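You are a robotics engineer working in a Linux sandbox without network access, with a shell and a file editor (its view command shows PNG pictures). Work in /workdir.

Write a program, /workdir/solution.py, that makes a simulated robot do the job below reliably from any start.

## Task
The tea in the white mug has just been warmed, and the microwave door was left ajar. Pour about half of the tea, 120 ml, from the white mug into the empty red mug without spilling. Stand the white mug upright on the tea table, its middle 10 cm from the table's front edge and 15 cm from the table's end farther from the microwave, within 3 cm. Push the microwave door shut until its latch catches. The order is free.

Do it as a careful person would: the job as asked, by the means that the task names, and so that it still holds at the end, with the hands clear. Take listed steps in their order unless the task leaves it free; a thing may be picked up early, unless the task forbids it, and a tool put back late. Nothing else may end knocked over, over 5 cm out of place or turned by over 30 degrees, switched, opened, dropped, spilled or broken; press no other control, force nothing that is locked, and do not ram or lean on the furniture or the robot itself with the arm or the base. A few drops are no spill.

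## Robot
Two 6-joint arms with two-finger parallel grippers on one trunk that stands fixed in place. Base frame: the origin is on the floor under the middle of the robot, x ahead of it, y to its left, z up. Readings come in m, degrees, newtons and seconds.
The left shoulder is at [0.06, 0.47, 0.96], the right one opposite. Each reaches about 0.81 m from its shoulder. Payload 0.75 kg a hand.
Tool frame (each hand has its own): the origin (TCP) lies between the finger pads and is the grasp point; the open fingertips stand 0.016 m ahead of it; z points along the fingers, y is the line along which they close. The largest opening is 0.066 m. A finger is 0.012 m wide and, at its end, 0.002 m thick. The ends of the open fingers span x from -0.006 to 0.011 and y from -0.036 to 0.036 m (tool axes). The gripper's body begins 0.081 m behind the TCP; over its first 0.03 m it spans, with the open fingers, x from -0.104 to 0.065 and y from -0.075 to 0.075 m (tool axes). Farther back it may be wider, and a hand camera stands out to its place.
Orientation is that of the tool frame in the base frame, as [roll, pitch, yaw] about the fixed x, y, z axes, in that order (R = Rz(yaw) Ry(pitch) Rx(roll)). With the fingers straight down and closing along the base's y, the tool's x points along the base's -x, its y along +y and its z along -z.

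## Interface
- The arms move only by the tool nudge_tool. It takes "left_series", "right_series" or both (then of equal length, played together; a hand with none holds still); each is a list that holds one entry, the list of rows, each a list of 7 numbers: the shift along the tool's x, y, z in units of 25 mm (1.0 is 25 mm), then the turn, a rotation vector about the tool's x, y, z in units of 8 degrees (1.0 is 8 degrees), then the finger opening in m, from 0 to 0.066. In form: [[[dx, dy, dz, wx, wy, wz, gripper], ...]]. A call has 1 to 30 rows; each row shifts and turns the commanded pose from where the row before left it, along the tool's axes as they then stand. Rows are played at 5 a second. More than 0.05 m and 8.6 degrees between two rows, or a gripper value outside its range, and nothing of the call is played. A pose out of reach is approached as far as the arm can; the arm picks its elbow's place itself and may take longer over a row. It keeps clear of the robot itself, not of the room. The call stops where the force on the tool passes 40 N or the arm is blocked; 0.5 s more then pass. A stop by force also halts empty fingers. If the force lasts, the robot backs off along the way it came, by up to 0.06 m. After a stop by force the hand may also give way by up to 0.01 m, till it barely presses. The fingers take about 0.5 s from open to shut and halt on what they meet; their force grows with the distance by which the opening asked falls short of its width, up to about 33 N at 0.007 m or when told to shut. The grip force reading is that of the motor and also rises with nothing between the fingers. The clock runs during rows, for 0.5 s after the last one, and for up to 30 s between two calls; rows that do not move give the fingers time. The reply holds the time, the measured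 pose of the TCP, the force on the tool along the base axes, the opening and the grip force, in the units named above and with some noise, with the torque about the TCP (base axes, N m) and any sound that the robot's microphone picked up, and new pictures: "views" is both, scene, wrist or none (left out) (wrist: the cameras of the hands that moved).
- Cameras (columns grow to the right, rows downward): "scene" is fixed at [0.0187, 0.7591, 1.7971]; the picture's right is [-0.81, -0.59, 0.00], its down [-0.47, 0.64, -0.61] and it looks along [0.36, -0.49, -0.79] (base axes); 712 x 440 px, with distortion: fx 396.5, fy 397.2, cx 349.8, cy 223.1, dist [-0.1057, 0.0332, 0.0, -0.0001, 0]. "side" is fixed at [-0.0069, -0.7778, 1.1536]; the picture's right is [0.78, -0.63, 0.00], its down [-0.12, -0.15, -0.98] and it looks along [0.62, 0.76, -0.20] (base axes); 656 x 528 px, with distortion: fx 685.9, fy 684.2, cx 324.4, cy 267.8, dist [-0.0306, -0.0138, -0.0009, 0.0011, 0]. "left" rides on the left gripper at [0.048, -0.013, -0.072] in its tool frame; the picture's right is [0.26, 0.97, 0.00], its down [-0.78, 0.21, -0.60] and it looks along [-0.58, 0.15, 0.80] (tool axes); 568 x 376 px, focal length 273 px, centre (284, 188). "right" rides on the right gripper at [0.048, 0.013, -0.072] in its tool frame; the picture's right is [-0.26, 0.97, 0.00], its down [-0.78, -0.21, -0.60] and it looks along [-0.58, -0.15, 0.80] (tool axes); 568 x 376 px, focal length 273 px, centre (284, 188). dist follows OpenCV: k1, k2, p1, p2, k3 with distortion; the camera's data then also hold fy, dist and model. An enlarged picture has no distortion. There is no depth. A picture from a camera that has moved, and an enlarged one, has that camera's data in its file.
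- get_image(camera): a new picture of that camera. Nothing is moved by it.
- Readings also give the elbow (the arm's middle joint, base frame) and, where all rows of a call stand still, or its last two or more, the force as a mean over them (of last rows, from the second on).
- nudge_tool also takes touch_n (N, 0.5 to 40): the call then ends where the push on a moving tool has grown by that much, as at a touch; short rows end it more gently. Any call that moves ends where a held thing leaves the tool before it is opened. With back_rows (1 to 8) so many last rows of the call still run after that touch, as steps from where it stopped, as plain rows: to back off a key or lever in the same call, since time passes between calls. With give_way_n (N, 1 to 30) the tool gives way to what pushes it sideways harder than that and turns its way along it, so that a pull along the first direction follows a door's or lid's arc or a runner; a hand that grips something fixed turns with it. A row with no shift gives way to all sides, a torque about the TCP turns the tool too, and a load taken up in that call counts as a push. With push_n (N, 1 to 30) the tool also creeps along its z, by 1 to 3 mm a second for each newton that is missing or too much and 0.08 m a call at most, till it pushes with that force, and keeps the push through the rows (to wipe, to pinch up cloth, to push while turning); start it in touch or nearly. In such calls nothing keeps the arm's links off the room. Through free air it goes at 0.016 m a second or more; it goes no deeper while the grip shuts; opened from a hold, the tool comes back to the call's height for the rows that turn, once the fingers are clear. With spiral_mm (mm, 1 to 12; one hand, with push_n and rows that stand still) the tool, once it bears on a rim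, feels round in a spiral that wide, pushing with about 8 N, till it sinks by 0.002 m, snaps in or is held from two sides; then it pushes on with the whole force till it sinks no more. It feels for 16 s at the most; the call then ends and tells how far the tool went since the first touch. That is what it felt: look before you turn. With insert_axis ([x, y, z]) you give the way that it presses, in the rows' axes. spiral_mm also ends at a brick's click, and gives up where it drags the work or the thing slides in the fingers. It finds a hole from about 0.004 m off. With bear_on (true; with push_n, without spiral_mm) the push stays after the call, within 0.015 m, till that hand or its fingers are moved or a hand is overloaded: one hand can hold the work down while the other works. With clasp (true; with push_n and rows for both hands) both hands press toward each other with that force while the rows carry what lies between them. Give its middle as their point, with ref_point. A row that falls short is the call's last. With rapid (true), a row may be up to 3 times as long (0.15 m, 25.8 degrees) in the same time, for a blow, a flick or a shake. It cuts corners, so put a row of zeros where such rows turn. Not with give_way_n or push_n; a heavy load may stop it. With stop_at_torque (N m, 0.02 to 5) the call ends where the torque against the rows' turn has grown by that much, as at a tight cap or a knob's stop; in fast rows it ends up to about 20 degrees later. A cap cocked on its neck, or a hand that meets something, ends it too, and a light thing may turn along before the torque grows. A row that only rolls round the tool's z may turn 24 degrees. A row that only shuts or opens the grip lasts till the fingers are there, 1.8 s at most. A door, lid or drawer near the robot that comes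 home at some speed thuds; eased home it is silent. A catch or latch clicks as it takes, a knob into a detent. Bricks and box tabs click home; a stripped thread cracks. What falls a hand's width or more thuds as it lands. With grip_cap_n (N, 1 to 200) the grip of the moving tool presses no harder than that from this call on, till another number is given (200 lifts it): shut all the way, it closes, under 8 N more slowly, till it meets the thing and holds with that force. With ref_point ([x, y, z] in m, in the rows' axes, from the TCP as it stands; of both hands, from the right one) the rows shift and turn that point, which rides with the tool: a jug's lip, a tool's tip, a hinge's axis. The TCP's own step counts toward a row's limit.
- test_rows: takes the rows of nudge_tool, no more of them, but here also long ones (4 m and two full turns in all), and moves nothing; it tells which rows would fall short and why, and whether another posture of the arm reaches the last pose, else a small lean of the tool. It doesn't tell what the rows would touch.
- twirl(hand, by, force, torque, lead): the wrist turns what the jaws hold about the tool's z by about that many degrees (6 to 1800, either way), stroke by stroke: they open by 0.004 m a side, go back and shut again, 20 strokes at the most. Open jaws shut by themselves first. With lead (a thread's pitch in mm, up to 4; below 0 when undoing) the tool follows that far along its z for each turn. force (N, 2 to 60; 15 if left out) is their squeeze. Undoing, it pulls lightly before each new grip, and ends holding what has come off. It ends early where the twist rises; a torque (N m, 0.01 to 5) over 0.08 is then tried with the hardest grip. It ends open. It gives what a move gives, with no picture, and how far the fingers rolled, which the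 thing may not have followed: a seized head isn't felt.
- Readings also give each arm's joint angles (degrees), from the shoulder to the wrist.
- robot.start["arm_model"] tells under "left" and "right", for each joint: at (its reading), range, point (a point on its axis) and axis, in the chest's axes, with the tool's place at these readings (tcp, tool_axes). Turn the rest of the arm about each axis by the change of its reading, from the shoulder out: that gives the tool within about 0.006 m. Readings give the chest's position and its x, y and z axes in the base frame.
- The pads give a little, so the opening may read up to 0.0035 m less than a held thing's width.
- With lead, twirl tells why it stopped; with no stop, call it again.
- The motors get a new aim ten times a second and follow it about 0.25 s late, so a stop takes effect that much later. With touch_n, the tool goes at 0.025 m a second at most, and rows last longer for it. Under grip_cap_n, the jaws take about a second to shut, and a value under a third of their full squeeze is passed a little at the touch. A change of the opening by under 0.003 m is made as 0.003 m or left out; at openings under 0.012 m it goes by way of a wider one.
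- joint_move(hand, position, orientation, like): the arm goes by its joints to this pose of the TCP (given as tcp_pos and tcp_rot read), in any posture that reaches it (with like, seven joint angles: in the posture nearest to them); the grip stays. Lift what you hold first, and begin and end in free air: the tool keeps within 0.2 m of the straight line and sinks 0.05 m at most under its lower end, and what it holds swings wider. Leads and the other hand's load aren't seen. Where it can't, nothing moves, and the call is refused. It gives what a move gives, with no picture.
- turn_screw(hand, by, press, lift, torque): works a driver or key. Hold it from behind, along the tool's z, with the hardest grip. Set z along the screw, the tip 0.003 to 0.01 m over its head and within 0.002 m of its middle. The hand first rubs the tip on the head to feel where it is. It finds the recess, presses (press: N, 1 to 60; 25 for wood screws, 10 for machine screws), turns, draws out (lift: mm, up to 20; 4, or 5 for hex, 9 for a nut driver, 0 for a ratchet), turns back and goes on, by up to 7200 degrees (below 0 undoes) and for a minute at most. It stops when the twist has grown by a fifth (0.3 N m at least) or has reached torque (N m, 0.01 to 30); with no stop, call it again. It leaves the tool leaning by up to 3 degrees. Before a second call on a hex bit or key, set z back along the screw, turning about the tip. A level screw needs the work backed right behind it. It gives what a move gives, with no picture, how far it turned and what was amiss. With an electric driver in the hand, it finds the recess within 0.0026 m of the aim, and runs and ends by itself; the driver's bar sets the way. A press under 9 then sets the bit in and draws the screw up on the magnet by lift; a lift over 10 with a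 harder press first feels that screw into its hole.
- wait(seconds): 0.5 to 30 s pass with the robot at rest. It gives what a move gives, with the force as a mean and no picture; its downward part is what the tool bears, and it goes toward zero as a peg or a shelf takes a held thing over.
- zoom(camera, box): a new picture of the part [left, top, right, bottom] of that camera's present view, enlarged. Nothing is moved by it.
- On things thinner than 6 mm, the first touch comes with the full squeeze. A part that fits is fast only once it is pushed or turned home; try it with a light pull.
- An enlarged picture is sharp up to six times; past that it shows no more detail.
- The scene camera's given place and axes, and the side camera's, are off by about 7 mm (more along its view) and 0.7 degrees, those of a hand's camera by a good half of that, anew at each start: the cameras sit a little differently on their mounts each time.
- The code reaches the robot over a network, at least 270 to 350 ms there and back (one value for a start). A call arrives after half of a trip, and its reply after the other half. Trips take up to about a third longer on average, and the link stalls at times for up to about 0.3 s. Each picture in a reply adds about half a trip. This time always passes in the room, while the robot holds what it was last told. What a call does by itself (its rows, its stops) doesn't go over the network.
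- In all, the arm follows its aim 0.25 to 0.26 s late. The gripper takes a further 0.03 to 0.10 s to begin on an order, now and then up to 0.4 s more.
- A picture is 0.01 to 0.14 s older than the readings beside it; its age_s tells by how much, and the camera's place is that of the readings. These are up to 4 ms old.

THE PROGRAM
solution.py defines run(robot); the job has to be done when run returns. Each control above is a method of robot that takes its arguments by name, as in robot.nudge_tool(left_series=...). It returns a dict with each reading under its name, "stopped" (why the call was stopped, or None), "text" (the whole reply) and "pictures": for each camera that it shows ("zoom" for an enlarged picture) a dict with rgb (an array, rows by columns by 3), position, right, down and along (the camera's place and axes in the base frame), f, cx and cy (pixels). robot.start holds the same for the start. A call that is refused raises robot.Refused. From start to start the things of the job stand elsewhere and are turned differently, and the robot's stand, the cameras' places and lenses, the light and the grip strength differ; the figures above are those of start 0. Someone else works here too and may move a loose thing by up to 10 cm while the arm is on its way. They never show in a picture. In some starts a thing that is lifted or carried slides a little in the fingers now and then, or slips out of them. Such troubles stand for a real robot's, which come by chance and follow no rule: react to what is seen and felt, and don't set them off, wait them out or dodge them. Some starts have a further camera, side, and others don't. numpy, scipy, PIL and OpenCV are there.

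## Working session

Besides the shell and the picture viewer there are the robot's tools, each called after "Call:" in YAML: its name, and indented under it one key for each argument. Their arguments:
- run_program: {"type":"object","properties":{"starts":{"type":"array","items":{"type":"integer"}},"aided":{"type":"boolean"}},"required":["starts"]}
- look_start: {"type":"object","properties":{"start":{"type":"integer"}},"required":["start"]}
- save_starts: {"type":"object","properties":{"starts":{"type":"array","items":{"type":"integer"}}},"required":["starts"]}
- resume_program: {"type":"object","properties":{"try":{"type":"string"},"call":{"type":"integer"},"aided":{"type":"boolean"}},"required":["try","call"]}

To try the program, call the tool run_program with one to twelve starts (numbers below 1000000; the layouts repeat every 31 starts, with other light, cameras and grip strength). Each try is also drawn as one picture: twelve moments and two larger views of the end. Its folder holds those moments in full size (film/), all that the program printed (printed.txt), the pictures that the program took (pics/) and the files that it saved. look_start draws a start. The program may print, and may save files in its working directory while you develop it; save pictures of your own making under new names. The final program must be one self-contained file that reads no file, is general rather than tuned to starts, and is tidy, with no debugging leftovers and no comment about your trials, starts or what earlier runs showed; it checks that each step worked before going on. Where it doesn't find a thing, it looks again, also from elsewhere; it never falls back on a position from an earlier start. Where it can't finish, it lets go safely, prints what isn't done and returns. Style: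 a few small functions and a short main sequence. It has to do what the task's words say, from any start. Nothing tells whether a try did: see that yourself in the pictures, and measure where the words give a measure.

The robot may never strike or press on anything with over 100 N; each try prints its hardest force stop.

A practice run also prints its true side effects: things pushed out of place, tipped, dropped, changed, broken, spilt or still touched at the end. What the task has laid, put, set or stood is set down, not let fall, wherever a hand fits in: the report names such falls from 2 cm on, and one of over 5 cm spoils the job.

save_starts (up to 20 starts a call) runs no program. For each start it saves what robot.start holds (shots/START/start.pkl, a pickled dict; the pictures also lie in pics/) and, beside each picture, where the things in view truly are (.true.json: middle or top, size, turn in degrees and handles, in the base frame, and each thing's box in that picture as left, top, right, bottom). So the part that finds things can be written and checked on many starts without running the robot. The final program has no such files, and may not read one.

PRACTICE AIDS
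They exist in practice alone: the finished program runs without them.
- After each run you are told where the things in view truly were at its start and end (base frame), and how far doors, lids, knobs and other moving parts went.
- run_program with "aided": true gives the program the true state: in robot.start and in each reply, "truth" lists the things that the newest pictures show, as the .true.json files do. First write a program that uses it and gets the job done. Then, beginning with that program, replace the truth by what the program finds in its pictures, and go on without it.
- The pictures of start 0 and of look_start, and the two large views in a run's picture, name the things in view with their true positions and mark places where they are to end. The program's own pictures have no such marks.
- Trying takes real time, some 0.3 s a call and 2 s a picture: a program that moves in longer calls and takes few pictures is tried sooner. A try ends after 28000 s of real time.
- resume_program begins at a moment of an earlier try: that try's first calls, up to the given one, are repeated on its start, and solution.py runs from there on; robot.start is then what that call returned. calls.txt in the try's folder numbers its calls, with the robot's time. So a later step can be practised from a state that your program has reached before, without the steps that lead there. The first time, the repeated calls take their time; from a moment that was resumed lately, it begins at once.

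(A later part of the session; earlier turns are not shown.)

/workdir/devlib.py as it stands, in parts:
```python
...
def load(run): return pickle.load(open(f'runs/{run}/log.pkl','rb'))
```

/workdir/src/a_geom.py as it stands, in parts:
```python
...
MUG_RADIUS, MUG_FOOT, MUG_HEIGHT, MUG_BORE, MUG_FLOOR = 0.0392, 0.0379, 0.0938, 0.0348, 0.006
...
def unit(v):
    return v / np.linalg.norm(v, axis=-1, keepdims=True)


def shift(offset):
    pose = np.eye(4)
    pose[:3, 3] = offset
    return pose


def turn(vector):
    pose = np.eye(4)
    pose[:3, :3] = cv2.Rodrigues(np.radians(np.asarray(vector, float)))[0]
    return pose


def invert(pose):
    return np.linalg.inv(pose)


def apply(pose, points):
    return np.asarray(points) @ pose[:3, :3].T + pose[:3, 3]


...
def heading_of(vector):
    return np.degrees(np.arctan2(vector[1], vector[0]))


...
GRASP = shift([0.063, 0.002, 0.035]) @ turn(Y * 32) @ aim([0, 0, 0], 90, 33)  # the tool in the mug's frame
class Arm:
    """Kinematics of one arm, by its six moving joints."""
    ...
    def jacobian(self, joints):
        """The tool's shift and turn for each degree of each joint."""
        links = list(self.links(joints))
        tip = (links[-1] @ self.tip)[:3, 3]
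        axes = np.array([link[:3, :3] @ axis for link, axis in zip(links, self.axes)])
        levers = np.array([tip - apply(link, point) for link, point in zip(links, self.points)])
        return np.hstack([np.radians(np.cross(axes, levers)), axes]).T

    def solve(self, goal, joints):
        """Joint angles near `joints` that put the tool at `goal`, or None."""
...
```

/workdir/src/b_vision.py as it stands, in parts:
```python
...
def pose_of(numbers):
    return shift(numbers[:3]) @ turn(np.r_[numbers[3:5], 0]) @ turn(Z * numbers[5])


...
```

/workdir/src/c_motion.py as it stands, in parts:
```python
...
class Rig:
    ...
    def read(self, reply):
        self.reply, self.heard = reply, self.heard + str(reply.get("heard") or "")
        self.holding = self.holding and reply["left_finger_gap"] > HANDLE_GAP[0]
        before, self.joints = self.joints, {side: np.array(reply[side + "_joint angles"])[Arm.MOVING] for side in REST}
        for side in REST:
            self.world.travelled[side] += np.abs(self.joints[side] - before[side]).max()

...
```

```bash
cd /workdir; cat > an8.py <<'E'
import pickle,glob,sys,numpy as np
exec(open('src/a_geom.py').read())
np.set_printoptions(precision=2,suppress=True,linewidth=200)
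def taus(path,side='left'):
    s,L=pickle.load(open(path,'rb'))
    arm=Arm(s,side); out=[]
    for i,(n,kw,o) in enumerate(L):
        if n=='nudge_tool' and side+'_series' in kw:
            q=np.array(o[side+'_joint angles'])[Arm.MOVING]
            J=arm.jacobian(q); Jv=np.degrees(J[:3]); Jw=J[3:]
            tau=Jv.T@o[side+'_force']+Jw.T@o[side+'_torque']
            out.append((i+1,q,tau,np.array(o[side+'_force']),o['left_finger_gap'],o['stopped']))
    return out
if __name__=='__main__':
    for p in sorted(glob.glob('runs/0[01][0189]_start*/log.pkl')):
        t=taus(p)
        if len(t)<20: continue
        fr=np.array([x[2] for x in t if x[4]>0.02]); ld=np.array([x[2] for x in t if x[4]<0.02])
        print(p[5:17],'free',fr.min(0),fr.max(0)); 
        if len(ld): print('             load',ld.min(0),ld.max(0), 'maxF',max(np.linalg.norm(x[3]) for x in t).round(1))
    for x in taus('runs/011_start36/log.pkl'): print(x[0],x[1].round(),x[2],x[3],x[4])
E
python an8.py
```

```text
008_start0/l free [-2.25 -1.56 -3.64 -1.41 -3.79 -0.12] [1.64 2.73 5.73 0.95 4.04 0.08]
             load [-2.29 -2.76 -1.65 -1.71 -2.74 -0.17] [3.42 7.64 5.64 0.71 3.52 0.29] maxF 22.3
009_start31/ free [-2.42 -1.62 -4.45 -1.26 -2.47 -0.18] [1.78 3.22 5.58 0.83 4.27 0.09]
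             load [-2.9  -2.69 -1.75 -1.76 -3.03 -0.07] [2.48 7.47 5.35 0.7  3.43 0.33] maxF 22.1
009_start33/ free [-2.14 -2.49 -4.37 -1.07 -2.69 -0.09] [2.37 3.06 5.19 1.27 4.02 0.08]
             load [-3.26 -3.9  -2.21 -1.56 -2.51 -0.04] [2.99 7.14 5.28 0.71 3.71 0.35] maxF 22.3
009_start36/ free [-1.01 -2.78 -3.91 -0.8  -2.61 -0.16] [1.6  3.07 5.41 0.4  3.94 0.08]
             load [-3.33 -0.51 -2.44 -0.86 -4.13 -0.1 ] [2.21 9.04 7.3  0.51 3.19 0.29] maxF 33.9
009_start40/ free [-1.45 -2.05 -6.48 -1.38 -5.56 -0.08] [1.96 3.82 6.46 0.89 5.01 0.07]
             load [-3.34 -2.56 -2.07 -1.87 -2.96 -0.07] [3.2  6.17 5.3  0.65 4.16 0.39] maxF 29.7
009_start42/ free [-2.73 -2.05 -3.42 -1.05 -2.47 -0.16] [2.58 3.33 5.96 1.33 4.86 0.08]
             load [-3.69 -2.85 -2.01 -1.7  -2.76  0.01] [3.06 8.11 5.86 0.51 3.66 0.38] maxF 26.5
009_start48/ free [-2.03 -2.16 -4.43 -1.39 -2.92 -0.1 ] [2.1  3.8  6.1  1.02 4.51 0.12]
             load [-4.22 -2.71 -1.97 -1.92 -4.24 -0.07] [4.56 7.78 7.05 0.67 4.68 0.34] maxF 30.8
010_start36/ free [-2.   -2.81 -4.22 -1.11 -3.39 -0.12] [1.56 4.33 5.38 0.72 3.85 0.08]
             load [-2.29 -3.84 -2.99 -1.33 -4.7  -0.09] [4.1  9.74 6.61 0.94 3.25 0.31] maxF 29.1
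010_start42/ free [-3.06 -2.29 -4.44 -1.1  -3.37 -0.17] [2.73 3.97 5.69 0.73 3.67 0.1 ]
             load [-4.2  -2.09 -0.41 -1.9  -3.52 -0.08] [3.76 8.57 5.16 0.07 3.76 0.31] maxF 26.1
010_start56/ free [-2.81 -2.51 -4.39 -1.24 -3.2  -0.13] [2.4  3.63 5.99 0.98 4.6  0.06]
             load [-3.47 -2.17 -2.42 -1.74 -3.14  0.02] [2.69 7.55 6.11 0.58 3.62 0.28] maxF 24.4
010_start62/ free [-2.39 -2.04 -4.42 -1.2  -3.26 -0.13] [2.09 2.77 5.83 1.24 4.41 0.12]
             load [-2.88 -1.6  -1.99 -1.61 -2.27 -0.18] [2.66 7.32 5.13 0.69 3.2  0.29] maxF 22.1
010_start7/l free [-1.76 -2.88 -4.99 -1.2  -3.68 -0.09] [2.11 3.55 6.   0.99 4.34 0.08]
             load [-2.53 -2.24 -1.68 -1.8  -2.88 -0.02] [2.4  8.29 6.26 0.56 2.78 0.32] maxF 27.0
011_start36/ free [-1.93 -2.25 -4.52 -1.07 -3.26 -0.17] [1.91 5.43 5.67 0.66 4.52 0.12]
             load [-2.47 -2.34 -1.35 -1.34 -3.18 -0.03] [2.66 9.67 5.89 0.47 4.04 0.32] maxF 27.2
011_start40/ free [-2.36 -2.09 -5.61 -1.43 -4.   -0.11] [2.17 3.1  5.57 0.78 3.64 0.09]
             load [-4.04 -2.13 -1.52 -1.95 -3.5  -0.01] [3.57 6.1  5.1  0.56 3.67 0.36] maxF 22.5
011_start42/ free [-2.66 -2.19 -4.   -1.11 -3.12 -0.16] [1.63 4.74 5.87 0.74 4.59 0.12]
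             load [-4.01 -2.3  -1.36 -1.62 -3.41 -0.01] [3.91 8.38 5.35 0.5  3.41 0.33] maxF 25.0
011_start48/ free [-2.1  -2.21 -5.35 -1.51 -3.76 -0.14] [2.26 3.46 6.4  0.94 4.63 0.08]
             load [-3.3  -2.38 -2.08 -1.68 -3.49 -0.1 ] [2.41 7.28 6.68 0.67 3.75 0.34] maxF 28.8
1 [ 13. -10.  97.   0.  93.  13.] [ 0.09  0.98  4.44 -0.03  1.95 -0.04] [-11.3   2.4  -8.9] 0.0661
3 [  9.   9.  78.   1.  93. -56.] [0.28 0.8  4.76 0.01 2.84 0.06] [-16.4   2.   -7.1] 0.0661
26 [ 16.  17.  72.  12.  88. -48.] [ 0.66  0.81  4.63 -0.33  3.72 -0.08] [-15.4   4.7  -3.6] 0.0661
28 [ 31.  28.  59.  15.  76. -34.] [ 1.29  2.    5.67 -0.25  4.52 -0.07] [-17.2  10.2  -5.3] 0.0661
30 [ 18. -10.  92.  18.  84. -46.] [-0.79 -0.19 -4.26  0.36 -3.26  0.09] [12.6 -4.8  5.7] 0.0661
32 [ 24.  15. 117. -83. -38.  18.] [ 1.17 -1.15  2.5  -0.78 -1.44 -0.05] [-10.3   6.2   2.8] 0.0661
33 [ 24.  16. 116. -82. -38.  17.] [ 1.7  -1.63  2.36 -0.74 -1.65 -0.03] [-11.5   5.5   3.8] 0.0661
35 [ 28.  27. 113. -69. -38.   5.] [ 0.88 -1.85  1.96 -0.64 -0.61 -0.07] [-9.9  5.6  5.7] 0.0661
37 [ 32.  37. 101. -68. -36.   7.] [ 1.07 -1.59  2.19 -0.57 -1.38  0.04] [-10.5   7.7   5. ] 0.0661
39 [ 32.  37. 101. -69. -36.   7.] [ 0.38 -1.55  1.39 -0.32 -1.06  0.04] [-7.4  6.4  4.3] 0.0281
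40 [ 33.  41.  96. -70. -35.  10.] [ 1.21 -1.56  2.32 -0.6  -1.46  0.05] [-11.1   8.2   5.3] 0.0281
41 [ 33.  41.  96. -70. -35.  10.] [-1.05  3.09 -1.53  0.26  1.12 -0.17] [11.5 -7.4 -8.5] 0.0281
42 [ 33.  40.  97. -70. -35.  10.] [-1.93  4.5  -0.86  0.29  2.11 -0.08] [ 12.7  -7.5 -10.7] 0.0281
43 [ 33.  40.  97. -70. -35.  10.] [-0.19  5.43  2.68 -0.47  1.64  0.07] [ 1.7 -2.  -9.5] 0.0281
44 [ 34.  42.  94. -70. -34.  11.] [ 1.1  -2.23  1.75 -0.52 -1.5  -0.02] [-10.6   8.3   6.2] 0.0281
45 [ 34.  43.  93. -71. -34.  12.] [ 1.51 -1.71  2.56 -0.63 -1.    0.04] [-12.7   8.1   6.3] 0.0281
46 [ 35.  45.  90. -71. -33.  13.] [ 0.93 -2.08  2.14 -0.49 -1.49  0.05] [-11.7   9.8   6.5] 0.0281
47 [ 35.  46.  89. -71. -33.  13.] [ 1.78 -2.25  1.91 -0.42 -1.36  0.12] [-12.2   7.5   6.9] 0.0281
48 [ 36.  48.  86. -71. -32.  14.] [ 1.3  -2.21  1.93 -0.49 -1.65  0.02] [-11.8   9.4   6.7] 0.0281
49 [ 35.  48.  86. -73. -32.  16.] [-0.34  1.08  0.61 -0.18 -0.04 -0.06] [ 0.5  1.  -1.9] 0.0281
50 [ 36.  48.  86. -71. -32.  13.] [-1.36  3.14 -0.78  0.22  1.75 -0.05] [ 9.9 -7.3 -7.5] 0.0277
51 [ 36.  47.  86. -71. -32.  13.] [-1.01 -0.36 -1.35  0.36  0.26 -0.03] [ 4.5 -2.1 -0.8] 0.0095
52 [ 36.  46.  87. -73. -31.  16.] [-2.4   9.67  1.54  0.08  2.58  0.28] [ 16.2 -10.  -19.4] 0.0095
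53 [  34.   35.   82. -102.  -37.   41.] [-0.09  9.52  5.65 -1.23  0.83  0.32] [  1.5  -2.2 -15.2] 0.0095
54 [  46.   42.   68. -110.  -41.   49.] [ 2.66  2.29  5.89 -1.18 -3.18  0.24] [-16.2  17.   -2.7] 0.0095
56 [  49.   42.   71. -105.  -33.   55.] [ 1.41  1.88  3.25 -0.41 -1.13  0.3 ] [-7.6  7.2 -2.1] 0.0095
57 [  48.   42.   74. -101.  -33.   45.] [ 0.87  1.02  1.6  -0.05 -0.49  0.31] [-3.8  2.7 -1. ] 0.0095
58 [  9.  21. 114. -90. -50.  11.] [ 0.24 -0.55 -0.55  0.23  0.21  0.2 ] [ 0.9 -1.6  1.8] 0.0095
59 [  9.  35. 114. -81. -51.  -4.] [ 1.67  0.24  3.57 -1.34 -0.77  0.19] [-11.5   1.7   3.9] 0.0095
60 [  9.  34. 114. -79. -53.  -5.] [-2.47  6.65 -0.27  0.47  4.04  0.25] [ 14.4  -2.3 -17.4] 0.0095
61 [  9.  32. 115. -78. -53.  -5.] [-2.42  6.81  0.38  0.14  3.9   0.15] [ 13.   -1.5 -16.8] 0.0095
63 [ 10.  31. 115. -78. -48.  -3.] [-0.28  7.71  4.15 -1.26  2.02  0.13] [  1.2   0.8 -16.1] 0.0095
64 [ 10.  32. 115. -77. -48.  -4.] [ 2.09  0.72  3.87 -1.19 -0.82  0.25] [-12.1   0.9   2.1] 0.0095
65 [ 10.  32. 114. -78. -48.  -4.] [ 1.69  0.57  3.29 -1.09 -0.51  0.22] [-10.1   0.8   2.3] 0.0095
66 [ 10.  33. 114. -77. -48.  -5.] [ 1.27  0.37  3.51 -1.2  -0.48  0.18] [-11.    2.4   3.2] 0.0095
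67 [ 10.  34. 114. -76. -49.  -6.] [ 2.01  0.25  3.28 -1.17 -0.68  0.23] [-10.7   0.5   3.5] 0.0095
68 [ 10.  35. 114. -75. -49.  -7.] [-0.29 -0.56 -0.6   0.39 -0.48  0.31] [1.5 0.3 1.2] 0.0095
69 [ 10.  36. 114. -75. -49.  -8.] [ 1.6  -1.93  1.6  -0.68 -1.1   0.09] [-9.   0.6  7.4] 0.0095
70 [ 10.  36. 113. -74. -49.  -9.] [ 2.66 -2.34  2.61 -1.07 -1.78  0.11] [-13.7   0.5   9.5] 0.0095
71 [ 10.  36. 113. -74. -49.  -9.] [ 1.91 -1.37  2.17 -0.97 -1.16 -0.03] [-10.3   0.7   6.3] 0.0262
72 [  3.  30. 121. -80. -53.  -8.] [-1.43  3.7  -1.29  0.66  2.75 -0.01] [ 11.3  -2.  -11.8] 0.0262
73 [  3.  30. 121. -81. -53.  -8.] [-1.42  3.49 -0.74  0.34  2.33 -0.05] [  9.   -0.5 -10.7] 0.0661
74 [  -9.    9.  124. -100.  -60.   11.] [-1.04  2.57 -0.41  0.15  2.12  0.06] [ 7.9 -0.6 -7.2] 0.0661
75 [   1.  -21.  121. -114.  -63.   50.] [-0.55  2.57  2.39 -1.07  0.72  0.03] [ 2.  -0.6 -7.7] 0.0661
77 [ 13. -10. 110.   8.  70. -10.] [ 0.02  0.03 -4.52  0.34 -2.69  0.  ] [14.3 -4.5  3.5] 0.0661
```

View /workdir/v/a.jpg

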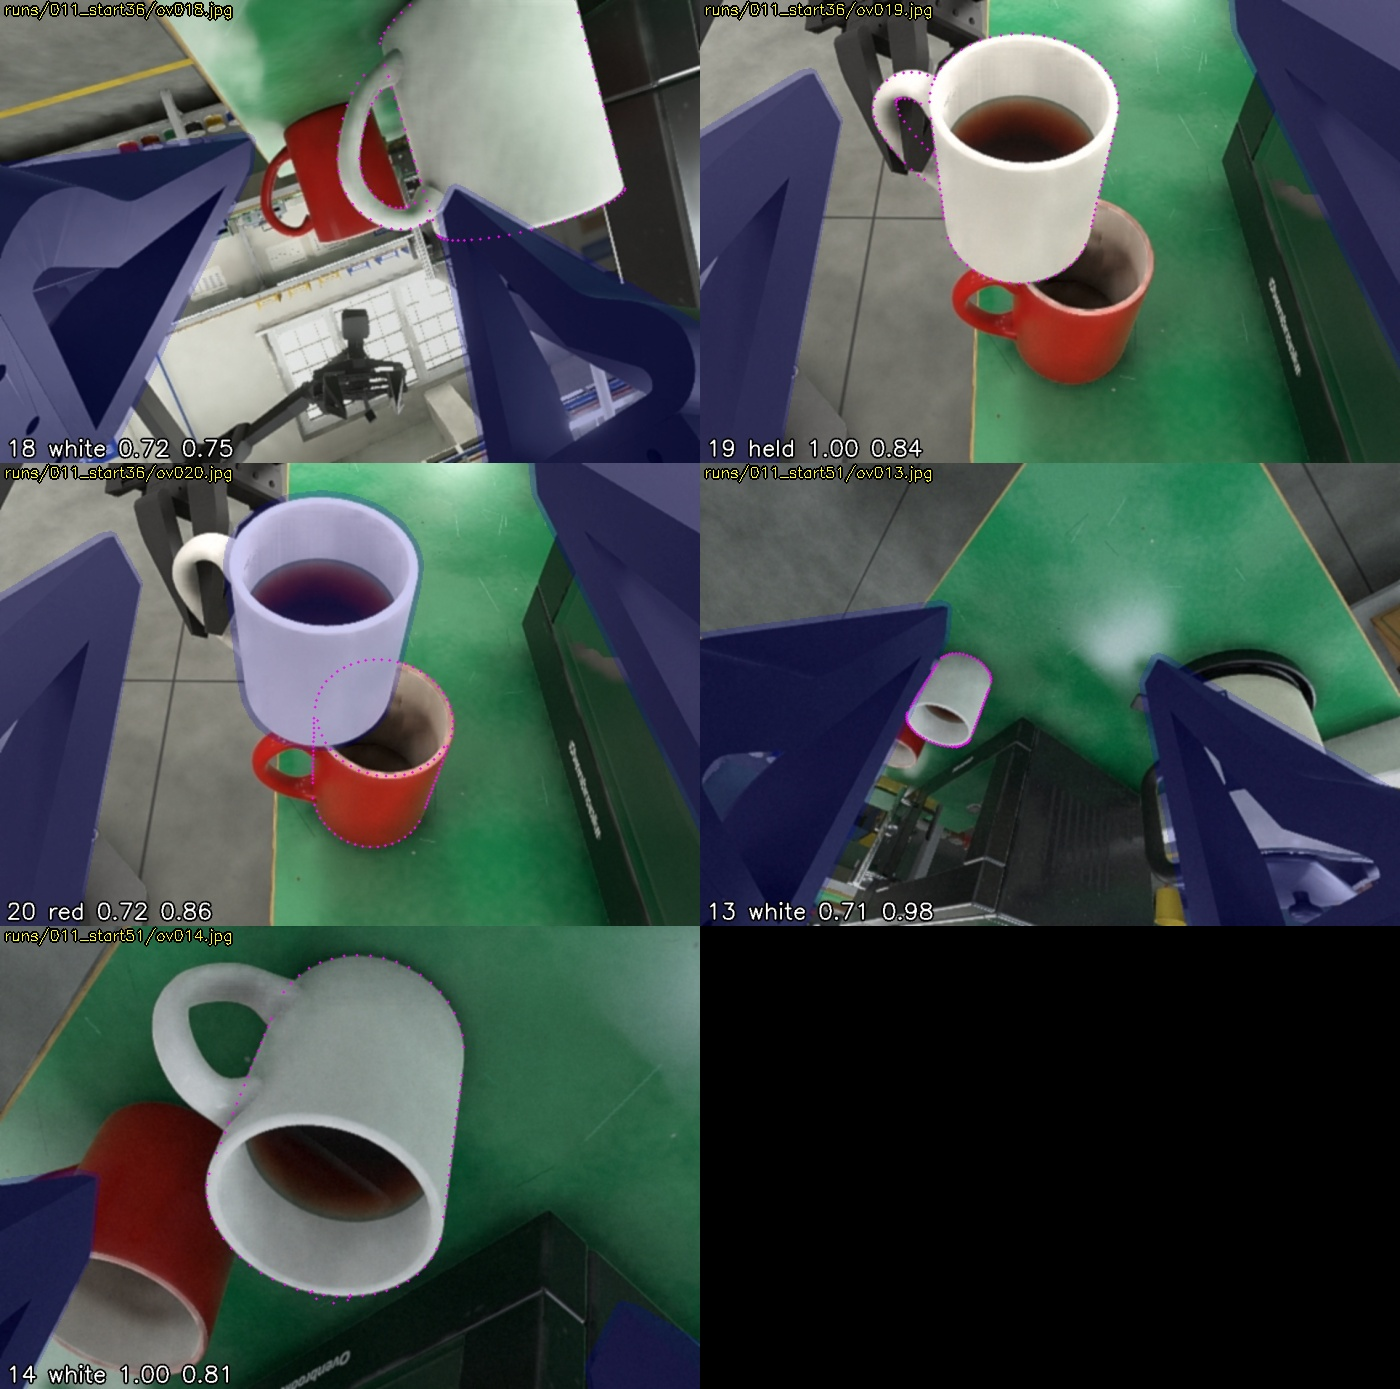

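```bash
cd /workdir; cat > an9.py <<'E'
import pickle,glob,sys,numpy as np
exec(open('src/a_geom.py').read())
np.set_printoptions(precision=2,suppress=True,linewidth=200)
s,L=pickle.load(open('runs/011_start36/log.pkl','rb'))
print(s['arm_model']['left'])
arm=Arm(s,'left')
prev=arm.home
for i,(n,kw,o) in enumerate(L):
    if 'left_joint angles' not in o: continue
    q=np.array(o['left_joint angles'])[Arm.MOVING]
    if n=='nudge_tool' and 'left_series' in kw:
        links=list(arm.links(q))
        pts=np.array([apply(l,p) for l,p in zip(links,arm.points)]); ax=np.array([l[:3,:3]@a for l,a in zip(links,arm.axes)])
        F=np.array(o['left_force']); M=np.array(o['left_torque'])
        w=pts[4]
        tau=np.cross(ax,w-pts)@F+ax@M
        print(i+1,q.round(),(q-prev).round(1),tau,F,M)
    prev=q
E
python an9.py
```

```text
{'at': [-32.44, 2.55, 0.0, 85.4, -0.01, 94.33, -32.42], 'range': [[-175.0, 175.0], [-104.0, 70.0], [0.0, 0.0], [2.0, 178.0], [-175.0, 175.0], [-105.0, 126.0], [-175.0, 175.0]], 'point': [[0.06, 0.47, -0.0481], [0.06, 0.47, 0.0], [0.06, 0.47, 0.0], [0.1215, 0.5091, 0.2971], [0.2902, 0.6163, 0.3042], [0.3745, 0.6699, 0.3078], [0.371, 0.6677, 0.2031]], 'axis': [[0.0, 0.0, -1.0], [-0.5364, 0.844, 0.0], [0.0, 0.0, 0.0], [-0.5364, 0.844, 0.0], [-0.8434, -0.5361, -0.0358], [-0.5364, 0.8439, 0.0002], [0.0336, 0.0212, 0.9992]], 'slides': [False, False, False, False, False, False, False], 'tcp': [0.3679, 0.6657, 0.1082], 'tool_axes': [[-0.9995, -0.0008, 0.0329], [-0.0015, 0.9998, -0.0211], [-0.0328, -0.0212, -0.9992]]}
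1 [ 13. -10.  97.   0.  93.  13.] [ 45.2 -12.2  11.4   0.   -1.5  45.3] [ 0.09 -1.33  2.13 -0.06 -0.37 -0.04] [-11.3   2.4  -8.9] [-0.02 -0.37 -0.04]
3 [  9.   9.  78.   1.  93. -56.] [ -3.4  19.1 -18.6   1.1   0.3 -69.2] [ 0.22 -2.48  1.48 -0.11 -0.44  0.06] [-16.4   2.   -7.1] [ 0.03 -0.45  0.07]
26 [ 16.  17.  72.  12.  88. -48.] [ 6.6  7.2 -5.8 10.5 -5.9  8.2] [ 0.01 -2.37  1.44 -0.13  0.47 -0.07] [-15.4   4.7  -3.6] [ 0.25  0.39 -0.16]
28 [ 31.  28.  59.  15.  76. -34.] [ 15.6  11.3 -13.    3.3 -11.4  14.7] [ 0.28 -2.    1.68 -0.08  0.4  -0.07] [-17.2  10.2  -5.3] [ 0.27  0.27 -0.15]
30 [ 18. -10.  92.  18.  84. -46.] [-13.8 -37.9  33.3   3.5   7.4 -12.2] [ 0.02  2.54 -1.52 -0.03 -0.38  0.09] [12.6 -4.8  5.7] [-0.1  -0.32  0.21]
32 [ 24.  15. 117. -83. -38.  18.] [ 24.9  32.3  -1.8  32.1  27.8 -32.3] [-0.13 -1.92  1.74 -0.07 -0.43 -0.05] [-10.3   6.2   2.8] [-0.23  0.06 -0.37]
33 [ 24.  16. 116. -82. -38.  17.] [-0.2  0.9 -1.1  0.7  0.1 -1.1] [ 0.17 -2.32  1.68 -0.05 -0.33 -0.03] [-11.5   5.5   3.8] [-0.18  0.05 -0.28]
35 [ 28.  27. 113. -69. -38.   5.] [  3.5  11.   -3.   13.2   0.7 -12.2] [-0.37 -2.14  1.67 -0.08  0.48 -0.07] [-9.9  5.6  5.7] [ 0.43 -0.04  0.23]
37 [ 32.  37. 101. -68. -36.   7.] [  4.1  10.  -11.9   0.6   2.1   2.2] [-0.19 -2.09  1.7   0.07 -0.47  0.04] [-10.5   7.7   5. ] [-0.41  0.03 -0.24]
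39 [ 32.  37. 101. -69. -36.   7.] [ 0.1  0.2 -0.3 -0.3  0.   0. ] [-0.45 -1.84  1.1   0.07 -0.42  0.04] [-7.4  6.4  4.3] [-0.38  0.02 -0.2 ]
40 [ 33.  41.  96. -70. -35.  10.] [ 0.9  3.4 -4.4 -1.4  0.6  2.2] [-0.15 -2.09  1.79  0.05 -0.43  0.05] [-11.1   8.2   5.3] [-0.36  0.06 -0.24]
41 [ 33.  41.  96. -70. -35.  10.] [-0.2  0.1  0.1 -0.3  0.2  0.8] [ 0.41  3.19 -1.43 -0.19 -0.4  -0.17] [11.5 -7.4 -8.5] [-0.21 -0.06 -0.39]
42 [ 33.  40.  97. -70. -35.  10.] [ 0.  -0.4  0.5  0.5  0.1 -0.6] [-0.28  4.39 -0.98 -0.1   0.2  -0.08] [ 12.7  -7.5 -10.7] [ 0.22 -0.04  0.05]
43 [ 33.  40.  97. -70. -35.  10.] [ 0.  -0.2  0.  -0.6 -0.4  0.7] [-0.03  4.34  1.59  0.06  0.51  0.07] [ 1.7 -2.  -9.5] [0.36 0.   0.37]
44 [ 34.  42.  94. -70. -34.  11.] [ 1.4  1.8 -3.4  0.5  1.5  0.5] [-0.15 -2.58  1.41 -0.01 -0.42 -0.02] [-10.6   8.3   6.2] [-0.31  0.02 -0.28]
45 [ 34.  43.  93. -71. -34.  12.] [-0.1  1.  -0.7 -0.6  0.   0.5] [-0.1  -2.22  2.04  0.04  0.37  0.04] [-12.7   8.1   6.3] [ 0.25 -0.01  0.27]
46 [ 35.  45.  90. -71. -33.  13.] [ 1.1  2.4 -3.3 -0.1  0.8  1.2] [-0.43 -2.56  1.67  0.08 -0.38  0.05] [-11.7   9.8   6.5] [-0.34  0.04 -0.19]
47 [ 35.  46.  89. -71. -33.  13.] [-0.3  0.2 -0.5 -0.3  0.  -0.1] [ 0.21 -2.58  1.59  0.13  0.11  0.12] [-12.2   7.5   6.9] [0.01 0.06 0.16]
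48 [ 36.  48.  86. -71. -32.  14.] [ 1.   2.  -2.6 -0.2  0.5  1. ] [-0.11 -2.63  1.51  0.05 -0.43  0.02] [-11.8   9.4   6.7] [-0.35  0.04 -0.25]
49 [ 35.  48.  86. -73. -32.  16.] [-0.3  0.  -0.1 -1.8  0.4  1.9] [-0.2   0.79  0.32 -0.06 -0.42 -0.06] [ 0.5  1.  -1.9] [-0.26  0.03 -0.33]
50 [ 36.  48.  86. -71. -32.  13.] [ 0.1  0.   0.1  2.3 -0.1 -2.2] [-0.16  3.17 -0.74 -0.09  0.47 -0.05] [ 9.9 -7.3 -7.5] [ 0.41 -0.05  0.25]
51 [ 36.  47.  86. -71. -32.  13.] [ 0.  -0.1  0.1  0.  -0.1 -0.5] [-0.39 -0.03 -1.02  0.05 -0.16 -0.03] [ 4.5 -2.1 -0.8] [-0.19 -0.08 -0.04]
52 [ 36.  46.  87. -73. -31.  16.] [ 0.1 -1.4  0.3 -2.3  0.6  3.4] [-0.32  8.62  0.48  0.17 -0.52  0.28] [ 16.2 -10.  -19.4] [-0.37  0.37 -0.3 ]
53 [  34.   35.   82. -102.  -37.   41.] [ -1.8 -11.3  -4.7 -29.2  -5.8  24.7] [0.07 7.77 3.9  0.22 0.31 0.32] [  1.5  -2.2 -15.2] [0.06 0.16 0.41]
54 [  46.   42.   68. -110.  -41.   49.] [ 12.5   7.7 -14.3  -7.6  -4.    8.3] [-0.25 -0.25  3.35  0.14  0.13  0.24] [-16.2  17.   -2.7] [0.07 0.15 0.23]
56 [  49.   42.   71. -105.  -33.   55.] [2.6 0.  3.6 4.7 7.8 6.1] [0.16 0.61 1.98 0.21 0.25 0.3 ] [-7.6  7.2 -2.1] [0.06 0.15 0.36]
57 [  48.   42.   74. -101.  -33.   45.] [ -1.    0.    2.3   4.3   0.7 -10.4] [0.24 0.46 1.04 0.24 0.16 0.31] [-3.8  2.7 -1. ] [0.04 0.21 0.28]
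58 [  9.  21. 114. -90. -50.  11.] [-38.9 -21.1  40.1  10.8 -17.6 -33.9] [ 0.28 -0.29 -0.29 -0.09  0.46  0.2 ] [ 0.9 -1.6  1.8] [0.44 0.27 0.26]
59 [  9.  35. 114. -81. -51.  -4.] [ -0.3  13.5   0.5   9.3  -0.8 -14.6] [-0.12 -0.52  2.8  -0.11  0.52  0.19] [-11.5   1.7   3.9] [0.51 0.34 0.14]
60 [  9.  34. 114. -79. -53.  -5.] [ 0.3 -0.9  0.2  1.7 -1.5 -1.4] [-0.2   6.37 -0.55 -0.04  0.55  0.25] [ 14.4  -2.3 -17.4] [0.49 0.37 0.21]
61 [  9.  32. 115. -78. -53.  -5.] [ 0.1 -2.4  0.6  1.  -0.2 -0.2] [-0.33  6.31 -0.12 -0.13  0.49  0.15] [ 13.   -1.5 -16.8] [0.48 0.31 0.12]
63 [ 10.  31. 115. -78. -48.  -3.] [ 1.  -0.2 -0.4  0.1  4.8  2.4] [-0.02  6.19  2.63 -0.11 -0.41  0.13] [  1.2   0.8 -16.1] [-0.28  0.24 -0.35]
64 [ 10.  32. 115. -77. -48.  -4.] [ 0.2  0.3 -0.1  0.5  0.3 -0.8] [ 0.22 -0.19  2.95  0.13  0.33  0.25] [-12.1   0.9   2.1] [0.21 0.26 0.26]
65 [ 10.  32. 114. -78. -48.  -4.] [-0.4  0.7 -0.2 -0.2 -0.2  0. ] [ 0.14 -0.15  2.57 -0.02  0.51  0.22] [-10.1   0.8   2.3] [0.44 0.35 0.22]
66 [ 10.  33. 114. -77. -48.  -5.] [ 0.3  0.9 -0.1  0.9 -0.1 -1. ] [-0.32 -0.37  2.77 -0.09  0.53  0.18] [-11.    2.4   3.2] [0.49 0.36 0.16]
67 [ 10.  34. 114. -76. -49.  -6.] [-0.4  1.3 -0.4  1.  -0.8 -1.3] [ 0.33 -0.38  2.65 -0.07  0.54  0.23] [-10.7   0.5   3.5] [0.48 0.41 0.17]
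68 [ 10.  35. 114. -75. -49.  -7.] [ 0.3  0.7  0.   0.5  0.1 -0.8] [-0.03 -0.31 -0.34  0.1  -0.45  0.31] [1.5 0.3 1.2] [-0.45  0.29 -0.18]
69 [ 10.  36. 114. -75. -49.  -8.] [ 0.1  0.4  0.   0.2  0.  -0.9] [ 0.2  -2.02  1.5  -0.07  0.54  0.09] [-9.   0.6  7.4] [0.49 0.23 0.18]
70 [ 10.  36. 113. -74. -49.  -9.] [-0.1  0.5 -0.5  0.9 -0.3 -1. ] [ 0.49 -2.62  2.33  0.01  0.49  0.11] [-13.7   0.5   9.5] [0.41 0.2  0.23]
71 [ 10.  36. 113. -74. -49.  -9.] [-0.3  0.4  0.   0.   0.  -0.6] [ 0.31 -1.68  1.86 -0.09  0.37 -0.03] [-10.3   0.7   6.3] [0.36 0.08 0.09]
72 [  3.  30. 121. -80. -53.  -8.] [-7.1 -6.7  7.5 -6.2 -3.7  1.1] [ 0.23  3.78 -1.22  0.05  0.48 -0.01] [ 11.3  -2.  -11.8] [0.4  0.01 0.28]
73 [  3.  30. 121. -81. -53.  -8.] [-0.1 -0.1  0.1 -0.5 -0.1  0.5] [-0.01  3.46 -0.77 -0.07  0.2  -0.05] [  9.   -0.5 -10.7] [0.21 0.01 0.04]
74 [  -9.    9.  124. -100.  -60.   11.] [-11.3 -20.8   3.4 -19.2  -7.6  18.8] [ 0.19  2.89 -0.08  0.09  0.46  0.06] [ 7.9 -0.6 -7.2] [ 0.25 -0.03  0.39]
75 [   1.  -21.  121. -114.  -63.   50.] [  9.4 -30.3  -3.1 -14.4  -3.   39. ] [-0.27  2.17  1.98  0.07  0.45  0.03] [ 2.  -0.6 -7.7] [ 0.   -0.19  0.41]
77 [ 13. -10. 110.   8.  70. -10.] [-11.7  -2.   20.6   3.2 -16.7 -13.9] [ 0.39  3.06 -1.49 -0.05  0.35  0.  ] [14.3 -4.5  3.5] [ 0.12  0.33 -0.04]
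```

```bash
cd /workdir; cat > an9.py <<'E'
import pickle,glob,sys,numpy as np
exec(open('src/a_geom.py').read())
np.set_printoptions(precision=2,suppress=True,linewidth=200)
def frame(arm,q):
    links=list(arm.links(q))
    pts=np.array([apply(l,p) for l,p in zip(links,arm.points)]); ax=np.array([l[:3,:3]@a for l,a in zip(links,arm.axes)])
    return np.cross(ax,pts[4]-pts),ax
def rows(p):
    s,L=pickle.load(open(p,'rb')); arm=Arm(s,'left'); out=[]
    for i,(n,kw,o) in enumerate(L):
        if n=='nudge_tool' and 'left_series' in kw:
            q=np.array(o['left_joint angles'])[Arm.MOVING]; A,ax=frame(arm,q)
            F=np.array(o['left_force']); M=np.array(o['left_torque'])
            out.append((i+1,q,A@F+ax@M,F,o['left_finger_gap']<0.02,abs(np.degrees(arm.jacobian(q)[2,1]))))
    return arm,out
if __name__=='__main__':
  for p in sorted(glob.glob('runs/0[01][0189]_start*/log.pkl')):
    arm,t=rows(p)
    fr=np.array([x[2] for x in t if not x[4]]); ld=[x for x in t if x[4]]
    if len(ld)<8: continue
    T=np.array([x[2] for x in ld]); k=T[:,1].argmax()
    print(p[5:16],'free',fr.min(0)[1:3],fr.max(0)[1:3],'load',T.min(0)[1:3],T.max(0)[1:3],'lever %.2f'%ld[k][5],'ratio %.1f'%(T[k,1]/ld[k][5]),'min elbow',min(x[1][2] for x in ld))
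  for el in (50,60,65,70,75,80,90,100,110):
    q=np.array([45,76-el/2,el,-100,-35,50.]); A,ax=frame(arm,q); lever=abs(np.degrees(arm.jacobian(q)[2,1]))
    print(el,'lever %.2f'%lever,[np.linalg.norm(np.linalg.solve(A[:3],[0,a,b])).round(1) for a,b in ((14*lever,-0.6),(14*lever,1.5),(14*lever,3.5),(4,-0.6),(-0.5,3.5))])
E
python an9.py
```

```text
008_start0/ free [-2.11 -1.81] [3.54 2.19] load [-3.56 -1.13] [6.1  3.64] lever 0.49 ratio 12.4 min elbow 100.2
009_start31 free [-2.17 -1.63] [3.5  2.08] load [-4.03 -0.77] [6.39 3.7 ] lever 0.49 ratio 13.1 min elbow 99.7
009_start33 free [-2.18 -1.71] [3.72 2.16] load [-3.67 -1.14] [6.09 3.39] lever 0.45 ratio 13.4 min elbow 91.6
009_start36 free [-2.97 -1.82] [2.72 2.1 ] load [-1.51 -1.76] [7.99 3.41] lever 0.70 ratio 11.4 min elbow 54.8
009_start40 free [-2.34 -1.66] [4.   2.24] load [-2.69 -0.87] [6.1  3.58] lever 0.41 ratio 14.8 min elbow 87.9
009_start42 free [-2.49 -1.71] [3.77 1.98] load [-2.9  -0.83] [7.69 3.5 ] lever 0.63 ratio 12.2 min elbow 74.2
009_start48 free [-2.57 -1.96] [4.02 2.57] load [-3.56 -1.11] [7.89 3.84] lever 0.64 ratio 12.3 min elbow 60.8
010_start36 free [-3.11 -1.42] [4.19 2.12] load [-2.89 -2.02] [7.92 4.  ] lever 0.63 ratio 12.7 min elbow 37.5
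010_start42 free [-2.69 -1.73] [4.21 2.08] load [-3.31  0.44] [7.53 3.73] lever 0.63 ratio 12.0 min elbow 71.7
010_start56 free [-2.37 -1.76] [3.73 1.86] load [-2.94 -1.14] [6.98 3.62] lever 0.52 ratio 13.5 min elbow 78.7
010_start62 free [-2.04 -1.75] [3.38 2.17] load [-2.07 -1.3 ] [6.82 3.5 ] lever 0.49 ratio 13.8 min elbow 103.0
010_start7/ free [-2.44 -2.06] [3.91 2.33] load [-1.94 -1.05] [7.51 4.15] lever 0.64 ratio 11.8 min elbow 78.0
011_start36 free [-2.63 -1.52] [4.39 2.13] load [-2.62 -1.02] [8.62 3.9 ] lever 0.62 ratio 13.8 min elbow 67.8
011_start40 free [-2.04 -1.52] [3.69 2.18] load [-3.78 -0.72] [6.32 3.71] lever 0.42 ratio 15.2 min elbow 88.2
011_start42 free [-2.6  -1.73] [3.77 2.15] load [-3.16 -0.85] [7.65 3.7 ] lever 0.59 ratio 12.9 min elbow 74.7
011_start48 free [-2.57 -1.98] [3.79 2.56] load [-2.94 -1.33] [7.34 3.72] lever 0.65 ratio 11.4 min elbow 70.8
50 lever 0.72 [np.float64(58.4), np.float64(39.0), np.float64(23.1), np.float64(26.6), np.float64(37.3)]
60 lever 0.70 [np.float64(46.8), np.float64(31.9), np.float64(20.6), np.float64(21.8), np.float64(30.0)]
65 lever 0.68 [np.float64(42.7), np.float64(29.4), np.float64(19.8), np.float64(20.2), np.float64(27.4)]
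70 lever 0.67 [np.float64(39.3), np.float64(27.4), np.float64(19.2), np.float64(18.9), np.float64(25.2)]
75 lever 0.65 [np.float64(36.4), np.float64(25.8), np.float64(18.8), np.float64(17.9), np.float64(23.4)]
80 lever 0.63 [np.float64(34.0), np.float64(24.4), np.float64(18.4), np.float64(17.0), np.float64(21.9)]
90 lever 0.59 [np.float64(30.1), np.float64(22.2), np.float64(18.0), np.float64(15.9), np.float64(19.5)]
100 lever 0.55 [np.float64(27.2), np.float64(20.7), np.float64(17.8), np.float64(15.2), np.float64(17.7)]
110 lever 0.50 [np.float64(24.9), np.float64(19.6), np.float64(17.8), np.float64(15.0), np.float64(16.3)]
```

```bash
cd /workdir; cp -r src src_v1; cat > t17.py <<'E'
import pickle,numpy as np
exec(open('src/a_geom.py').read()); exec(open('src/b_vision.py').read())
np.set_printoptions(precision=1,suppress=True,linewidth=200)
for yawslip in (0,8,16):
  hold=invert(shift(GRASP[:3,3])@pose_of(np.array([0,0,0,2,-4,yawslip]))@shift(-GRASP[:3,3]))@GRASP
  print('slip',yawslip)
  m0=turn(Z*180)
  for r in (0,-20,-40,-45,-50,-55,-60,-65,-70,-75):
    m=m0@hold@turn(Z*r)@invert(hold)
    lip=apply(m,MUG_BORE*unit(m[2,:3]*[-1,-1,0]+1e-9)+MUG_HEIGHT*Z)-(m0@hold)[:3,3]
    print(r,'tilt %.1f'%np.degrees(np.arccos(min(1,m[2,2]))),'lip',lip*1000,'stream %.0f'%heading_of(m[:3,2]),'tool %.0f'%heading_of((m@hold)[:3,2]))
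E
python t17.py; python - <<'E'
import pickle,glob,numpy as np
for p in sorted(glob.glob('/workdir/runs/0[01][0189]_start*/log.pkl')):
    s,L=pickle.load(open(p,'rb'))
    r=[(o['right_joint angles'][3],i+1) for i,(n,k,o) in enumerate(L) if 'right_series' in k]
    l=[(o['left_joint angles'][3],i+1) for i,(n,k,o) in enumerate(L) if 'left_series' in k and o['left_finger_gap']>0.02]
    if r and l: print(p[14:26],'right',min(r),'left',min(l), max(np.linalg.norm(o['right_force']) for n,k,o in L if 'right_series' in k).round(1))
E
```

```text
slip 0
0 tilt 0.0 lip [ 42.9 -18.1  78.9] stream -43 tool -69
-20 tilt 17.6 lip [105.   33.5  27. ] stream 26 tool -69
-40 tilt 35.2 lip [102.4  49.1  -7.7] stream 31 tool -69
-45 tilt 39.5 lip [ 99.9  52.2 -16.4] stream 32 tool -69
-50 tilt 43.8 lip [ 96.7  55.  -25. ] stream 34 tool -69
-55 tilt 48.1 lip [ 92.8  57.4 -33.3] stream 35 tool -69
-60 tilt 52.4 lip [ 88.2  59.3 -41.5] stream 36 tool -69
-65 tilt 56.6 lip [ 83.   60.8 -49.3] stream 38 tool -69
-70 tilt 60.8 lip [ 77.3  61.9 -56.8] stream 40 tool -69
-75 tilt 65.0 lip [ 71.   62.5 -63.9] stream 41 tool -69
slip 8
0 tilt 0.0 lip [ 42.9 -18.1  78.9] stream 145 tool -77
-20 tilt 17.6 lip [107.5  27.2  26.5] stream 18 tool -77
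-40 tilt 35.2 lip [105.5  42.7  -8.2] stream 23 tool -77
-45 tilt 39.5 lip [103.1  46.  -16.8] stream 24 tool -77
-50 tilt 43.8 lip [ 99.9  49.1 -25.3] stream 26 tool -77
-55 tilt 48.1 lip [ 96.   51.8 -33.5] stream 27 tool -77
-60 tilt 52.4 lip [ 91.4  54.2 -41.5] stream 28 tool -77
-65 tilt 56.6 lip [ 86.2  56.3 -49.2] stream 30 tool -77
-70 tilt 60.8 lip [ 80.4  57.9 -56.4] stream 32 tool -77
-75 tilt 65.0 lip [ 74.   59.2 -63.3] stream 33 tool -77
slip 16
0 tilt 0.0 lip [ 42.9 -18.1  78.9] stream -49 tool -85
-20 tilt 17.6 lip [109.1  20.7  26.4] stream 10 tool -85
-40 tilt 35.2 lip [107.9  36.   -8. ] stream 15 tool -85
-45 tilt 39.5 lip [105.6  39.5 -16.5] stream 16 tool -85
-50 tilt 43.8 lip [102.6  42.9 -24.8] stream 18 tool -85
-55 tilt 48.1 lip [ 98.8  46.  -32.8] stream 19 tool -85
-60 tilt 52.4 lip [ 94.4  48.9 -40.6] stream 20 tool -85
-65 tilt 56.6 lip [ 89.2  51.5 -48. ] stream 22 tool -85
-70 tilt 60.8 lip [ 83.5  53.8 -55. ] stream 24 tool -85
-75 tilt 65.0 lip [ 77.2  55.8 -61.6] stream 25 tool -85
008_start0/l right (59.6, 9) left (59.1, 99) 29.0
009_start31/ right (53.7, 9) left (65.4, 21) 27.0
009_start33/ right (73.2, 18) left (66.3, 79) 21.2
009_start36/ right (85.7, 20) left (69.6, 26) 18.0
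009_start40/ right (44.5, 31) left (29.8, 47) 27.8
009_start42/ right (48.0, 9) left (21.9, 34) 27.5
009_start48/ right (79.7, 17) left (65.7, 21) 21.4
010_start36/ right (85.0, 20) left (71.8, 26) 19.9
010_start42/ right (48.7, 9) left (23.1, 43) 27.6
010_start51/ right (84.0, 5) left (70.8, 28) 20.2
010_start56/ right (42.7, 33) left (47.0, 37) 25.7
010_start62/ right (52.8, 9) left (65.3, 21) 27.6
010_start7/l right (87.3, 5) left (68.8, 34) 20.0
011_start36/ right (84.7, 20) left (58.9, 28) 17.4
011_start40/ right (42.9, 33) left (57.9, 37) 28.4
011_start42/ right (50.1, 9) left (59.5, 31) 26.1
011_start48/ right (79.5, 17) left (65.5, 21) 22.3
011_start51/ right (84.3, 5) left (66.1, 30) 19.9
```

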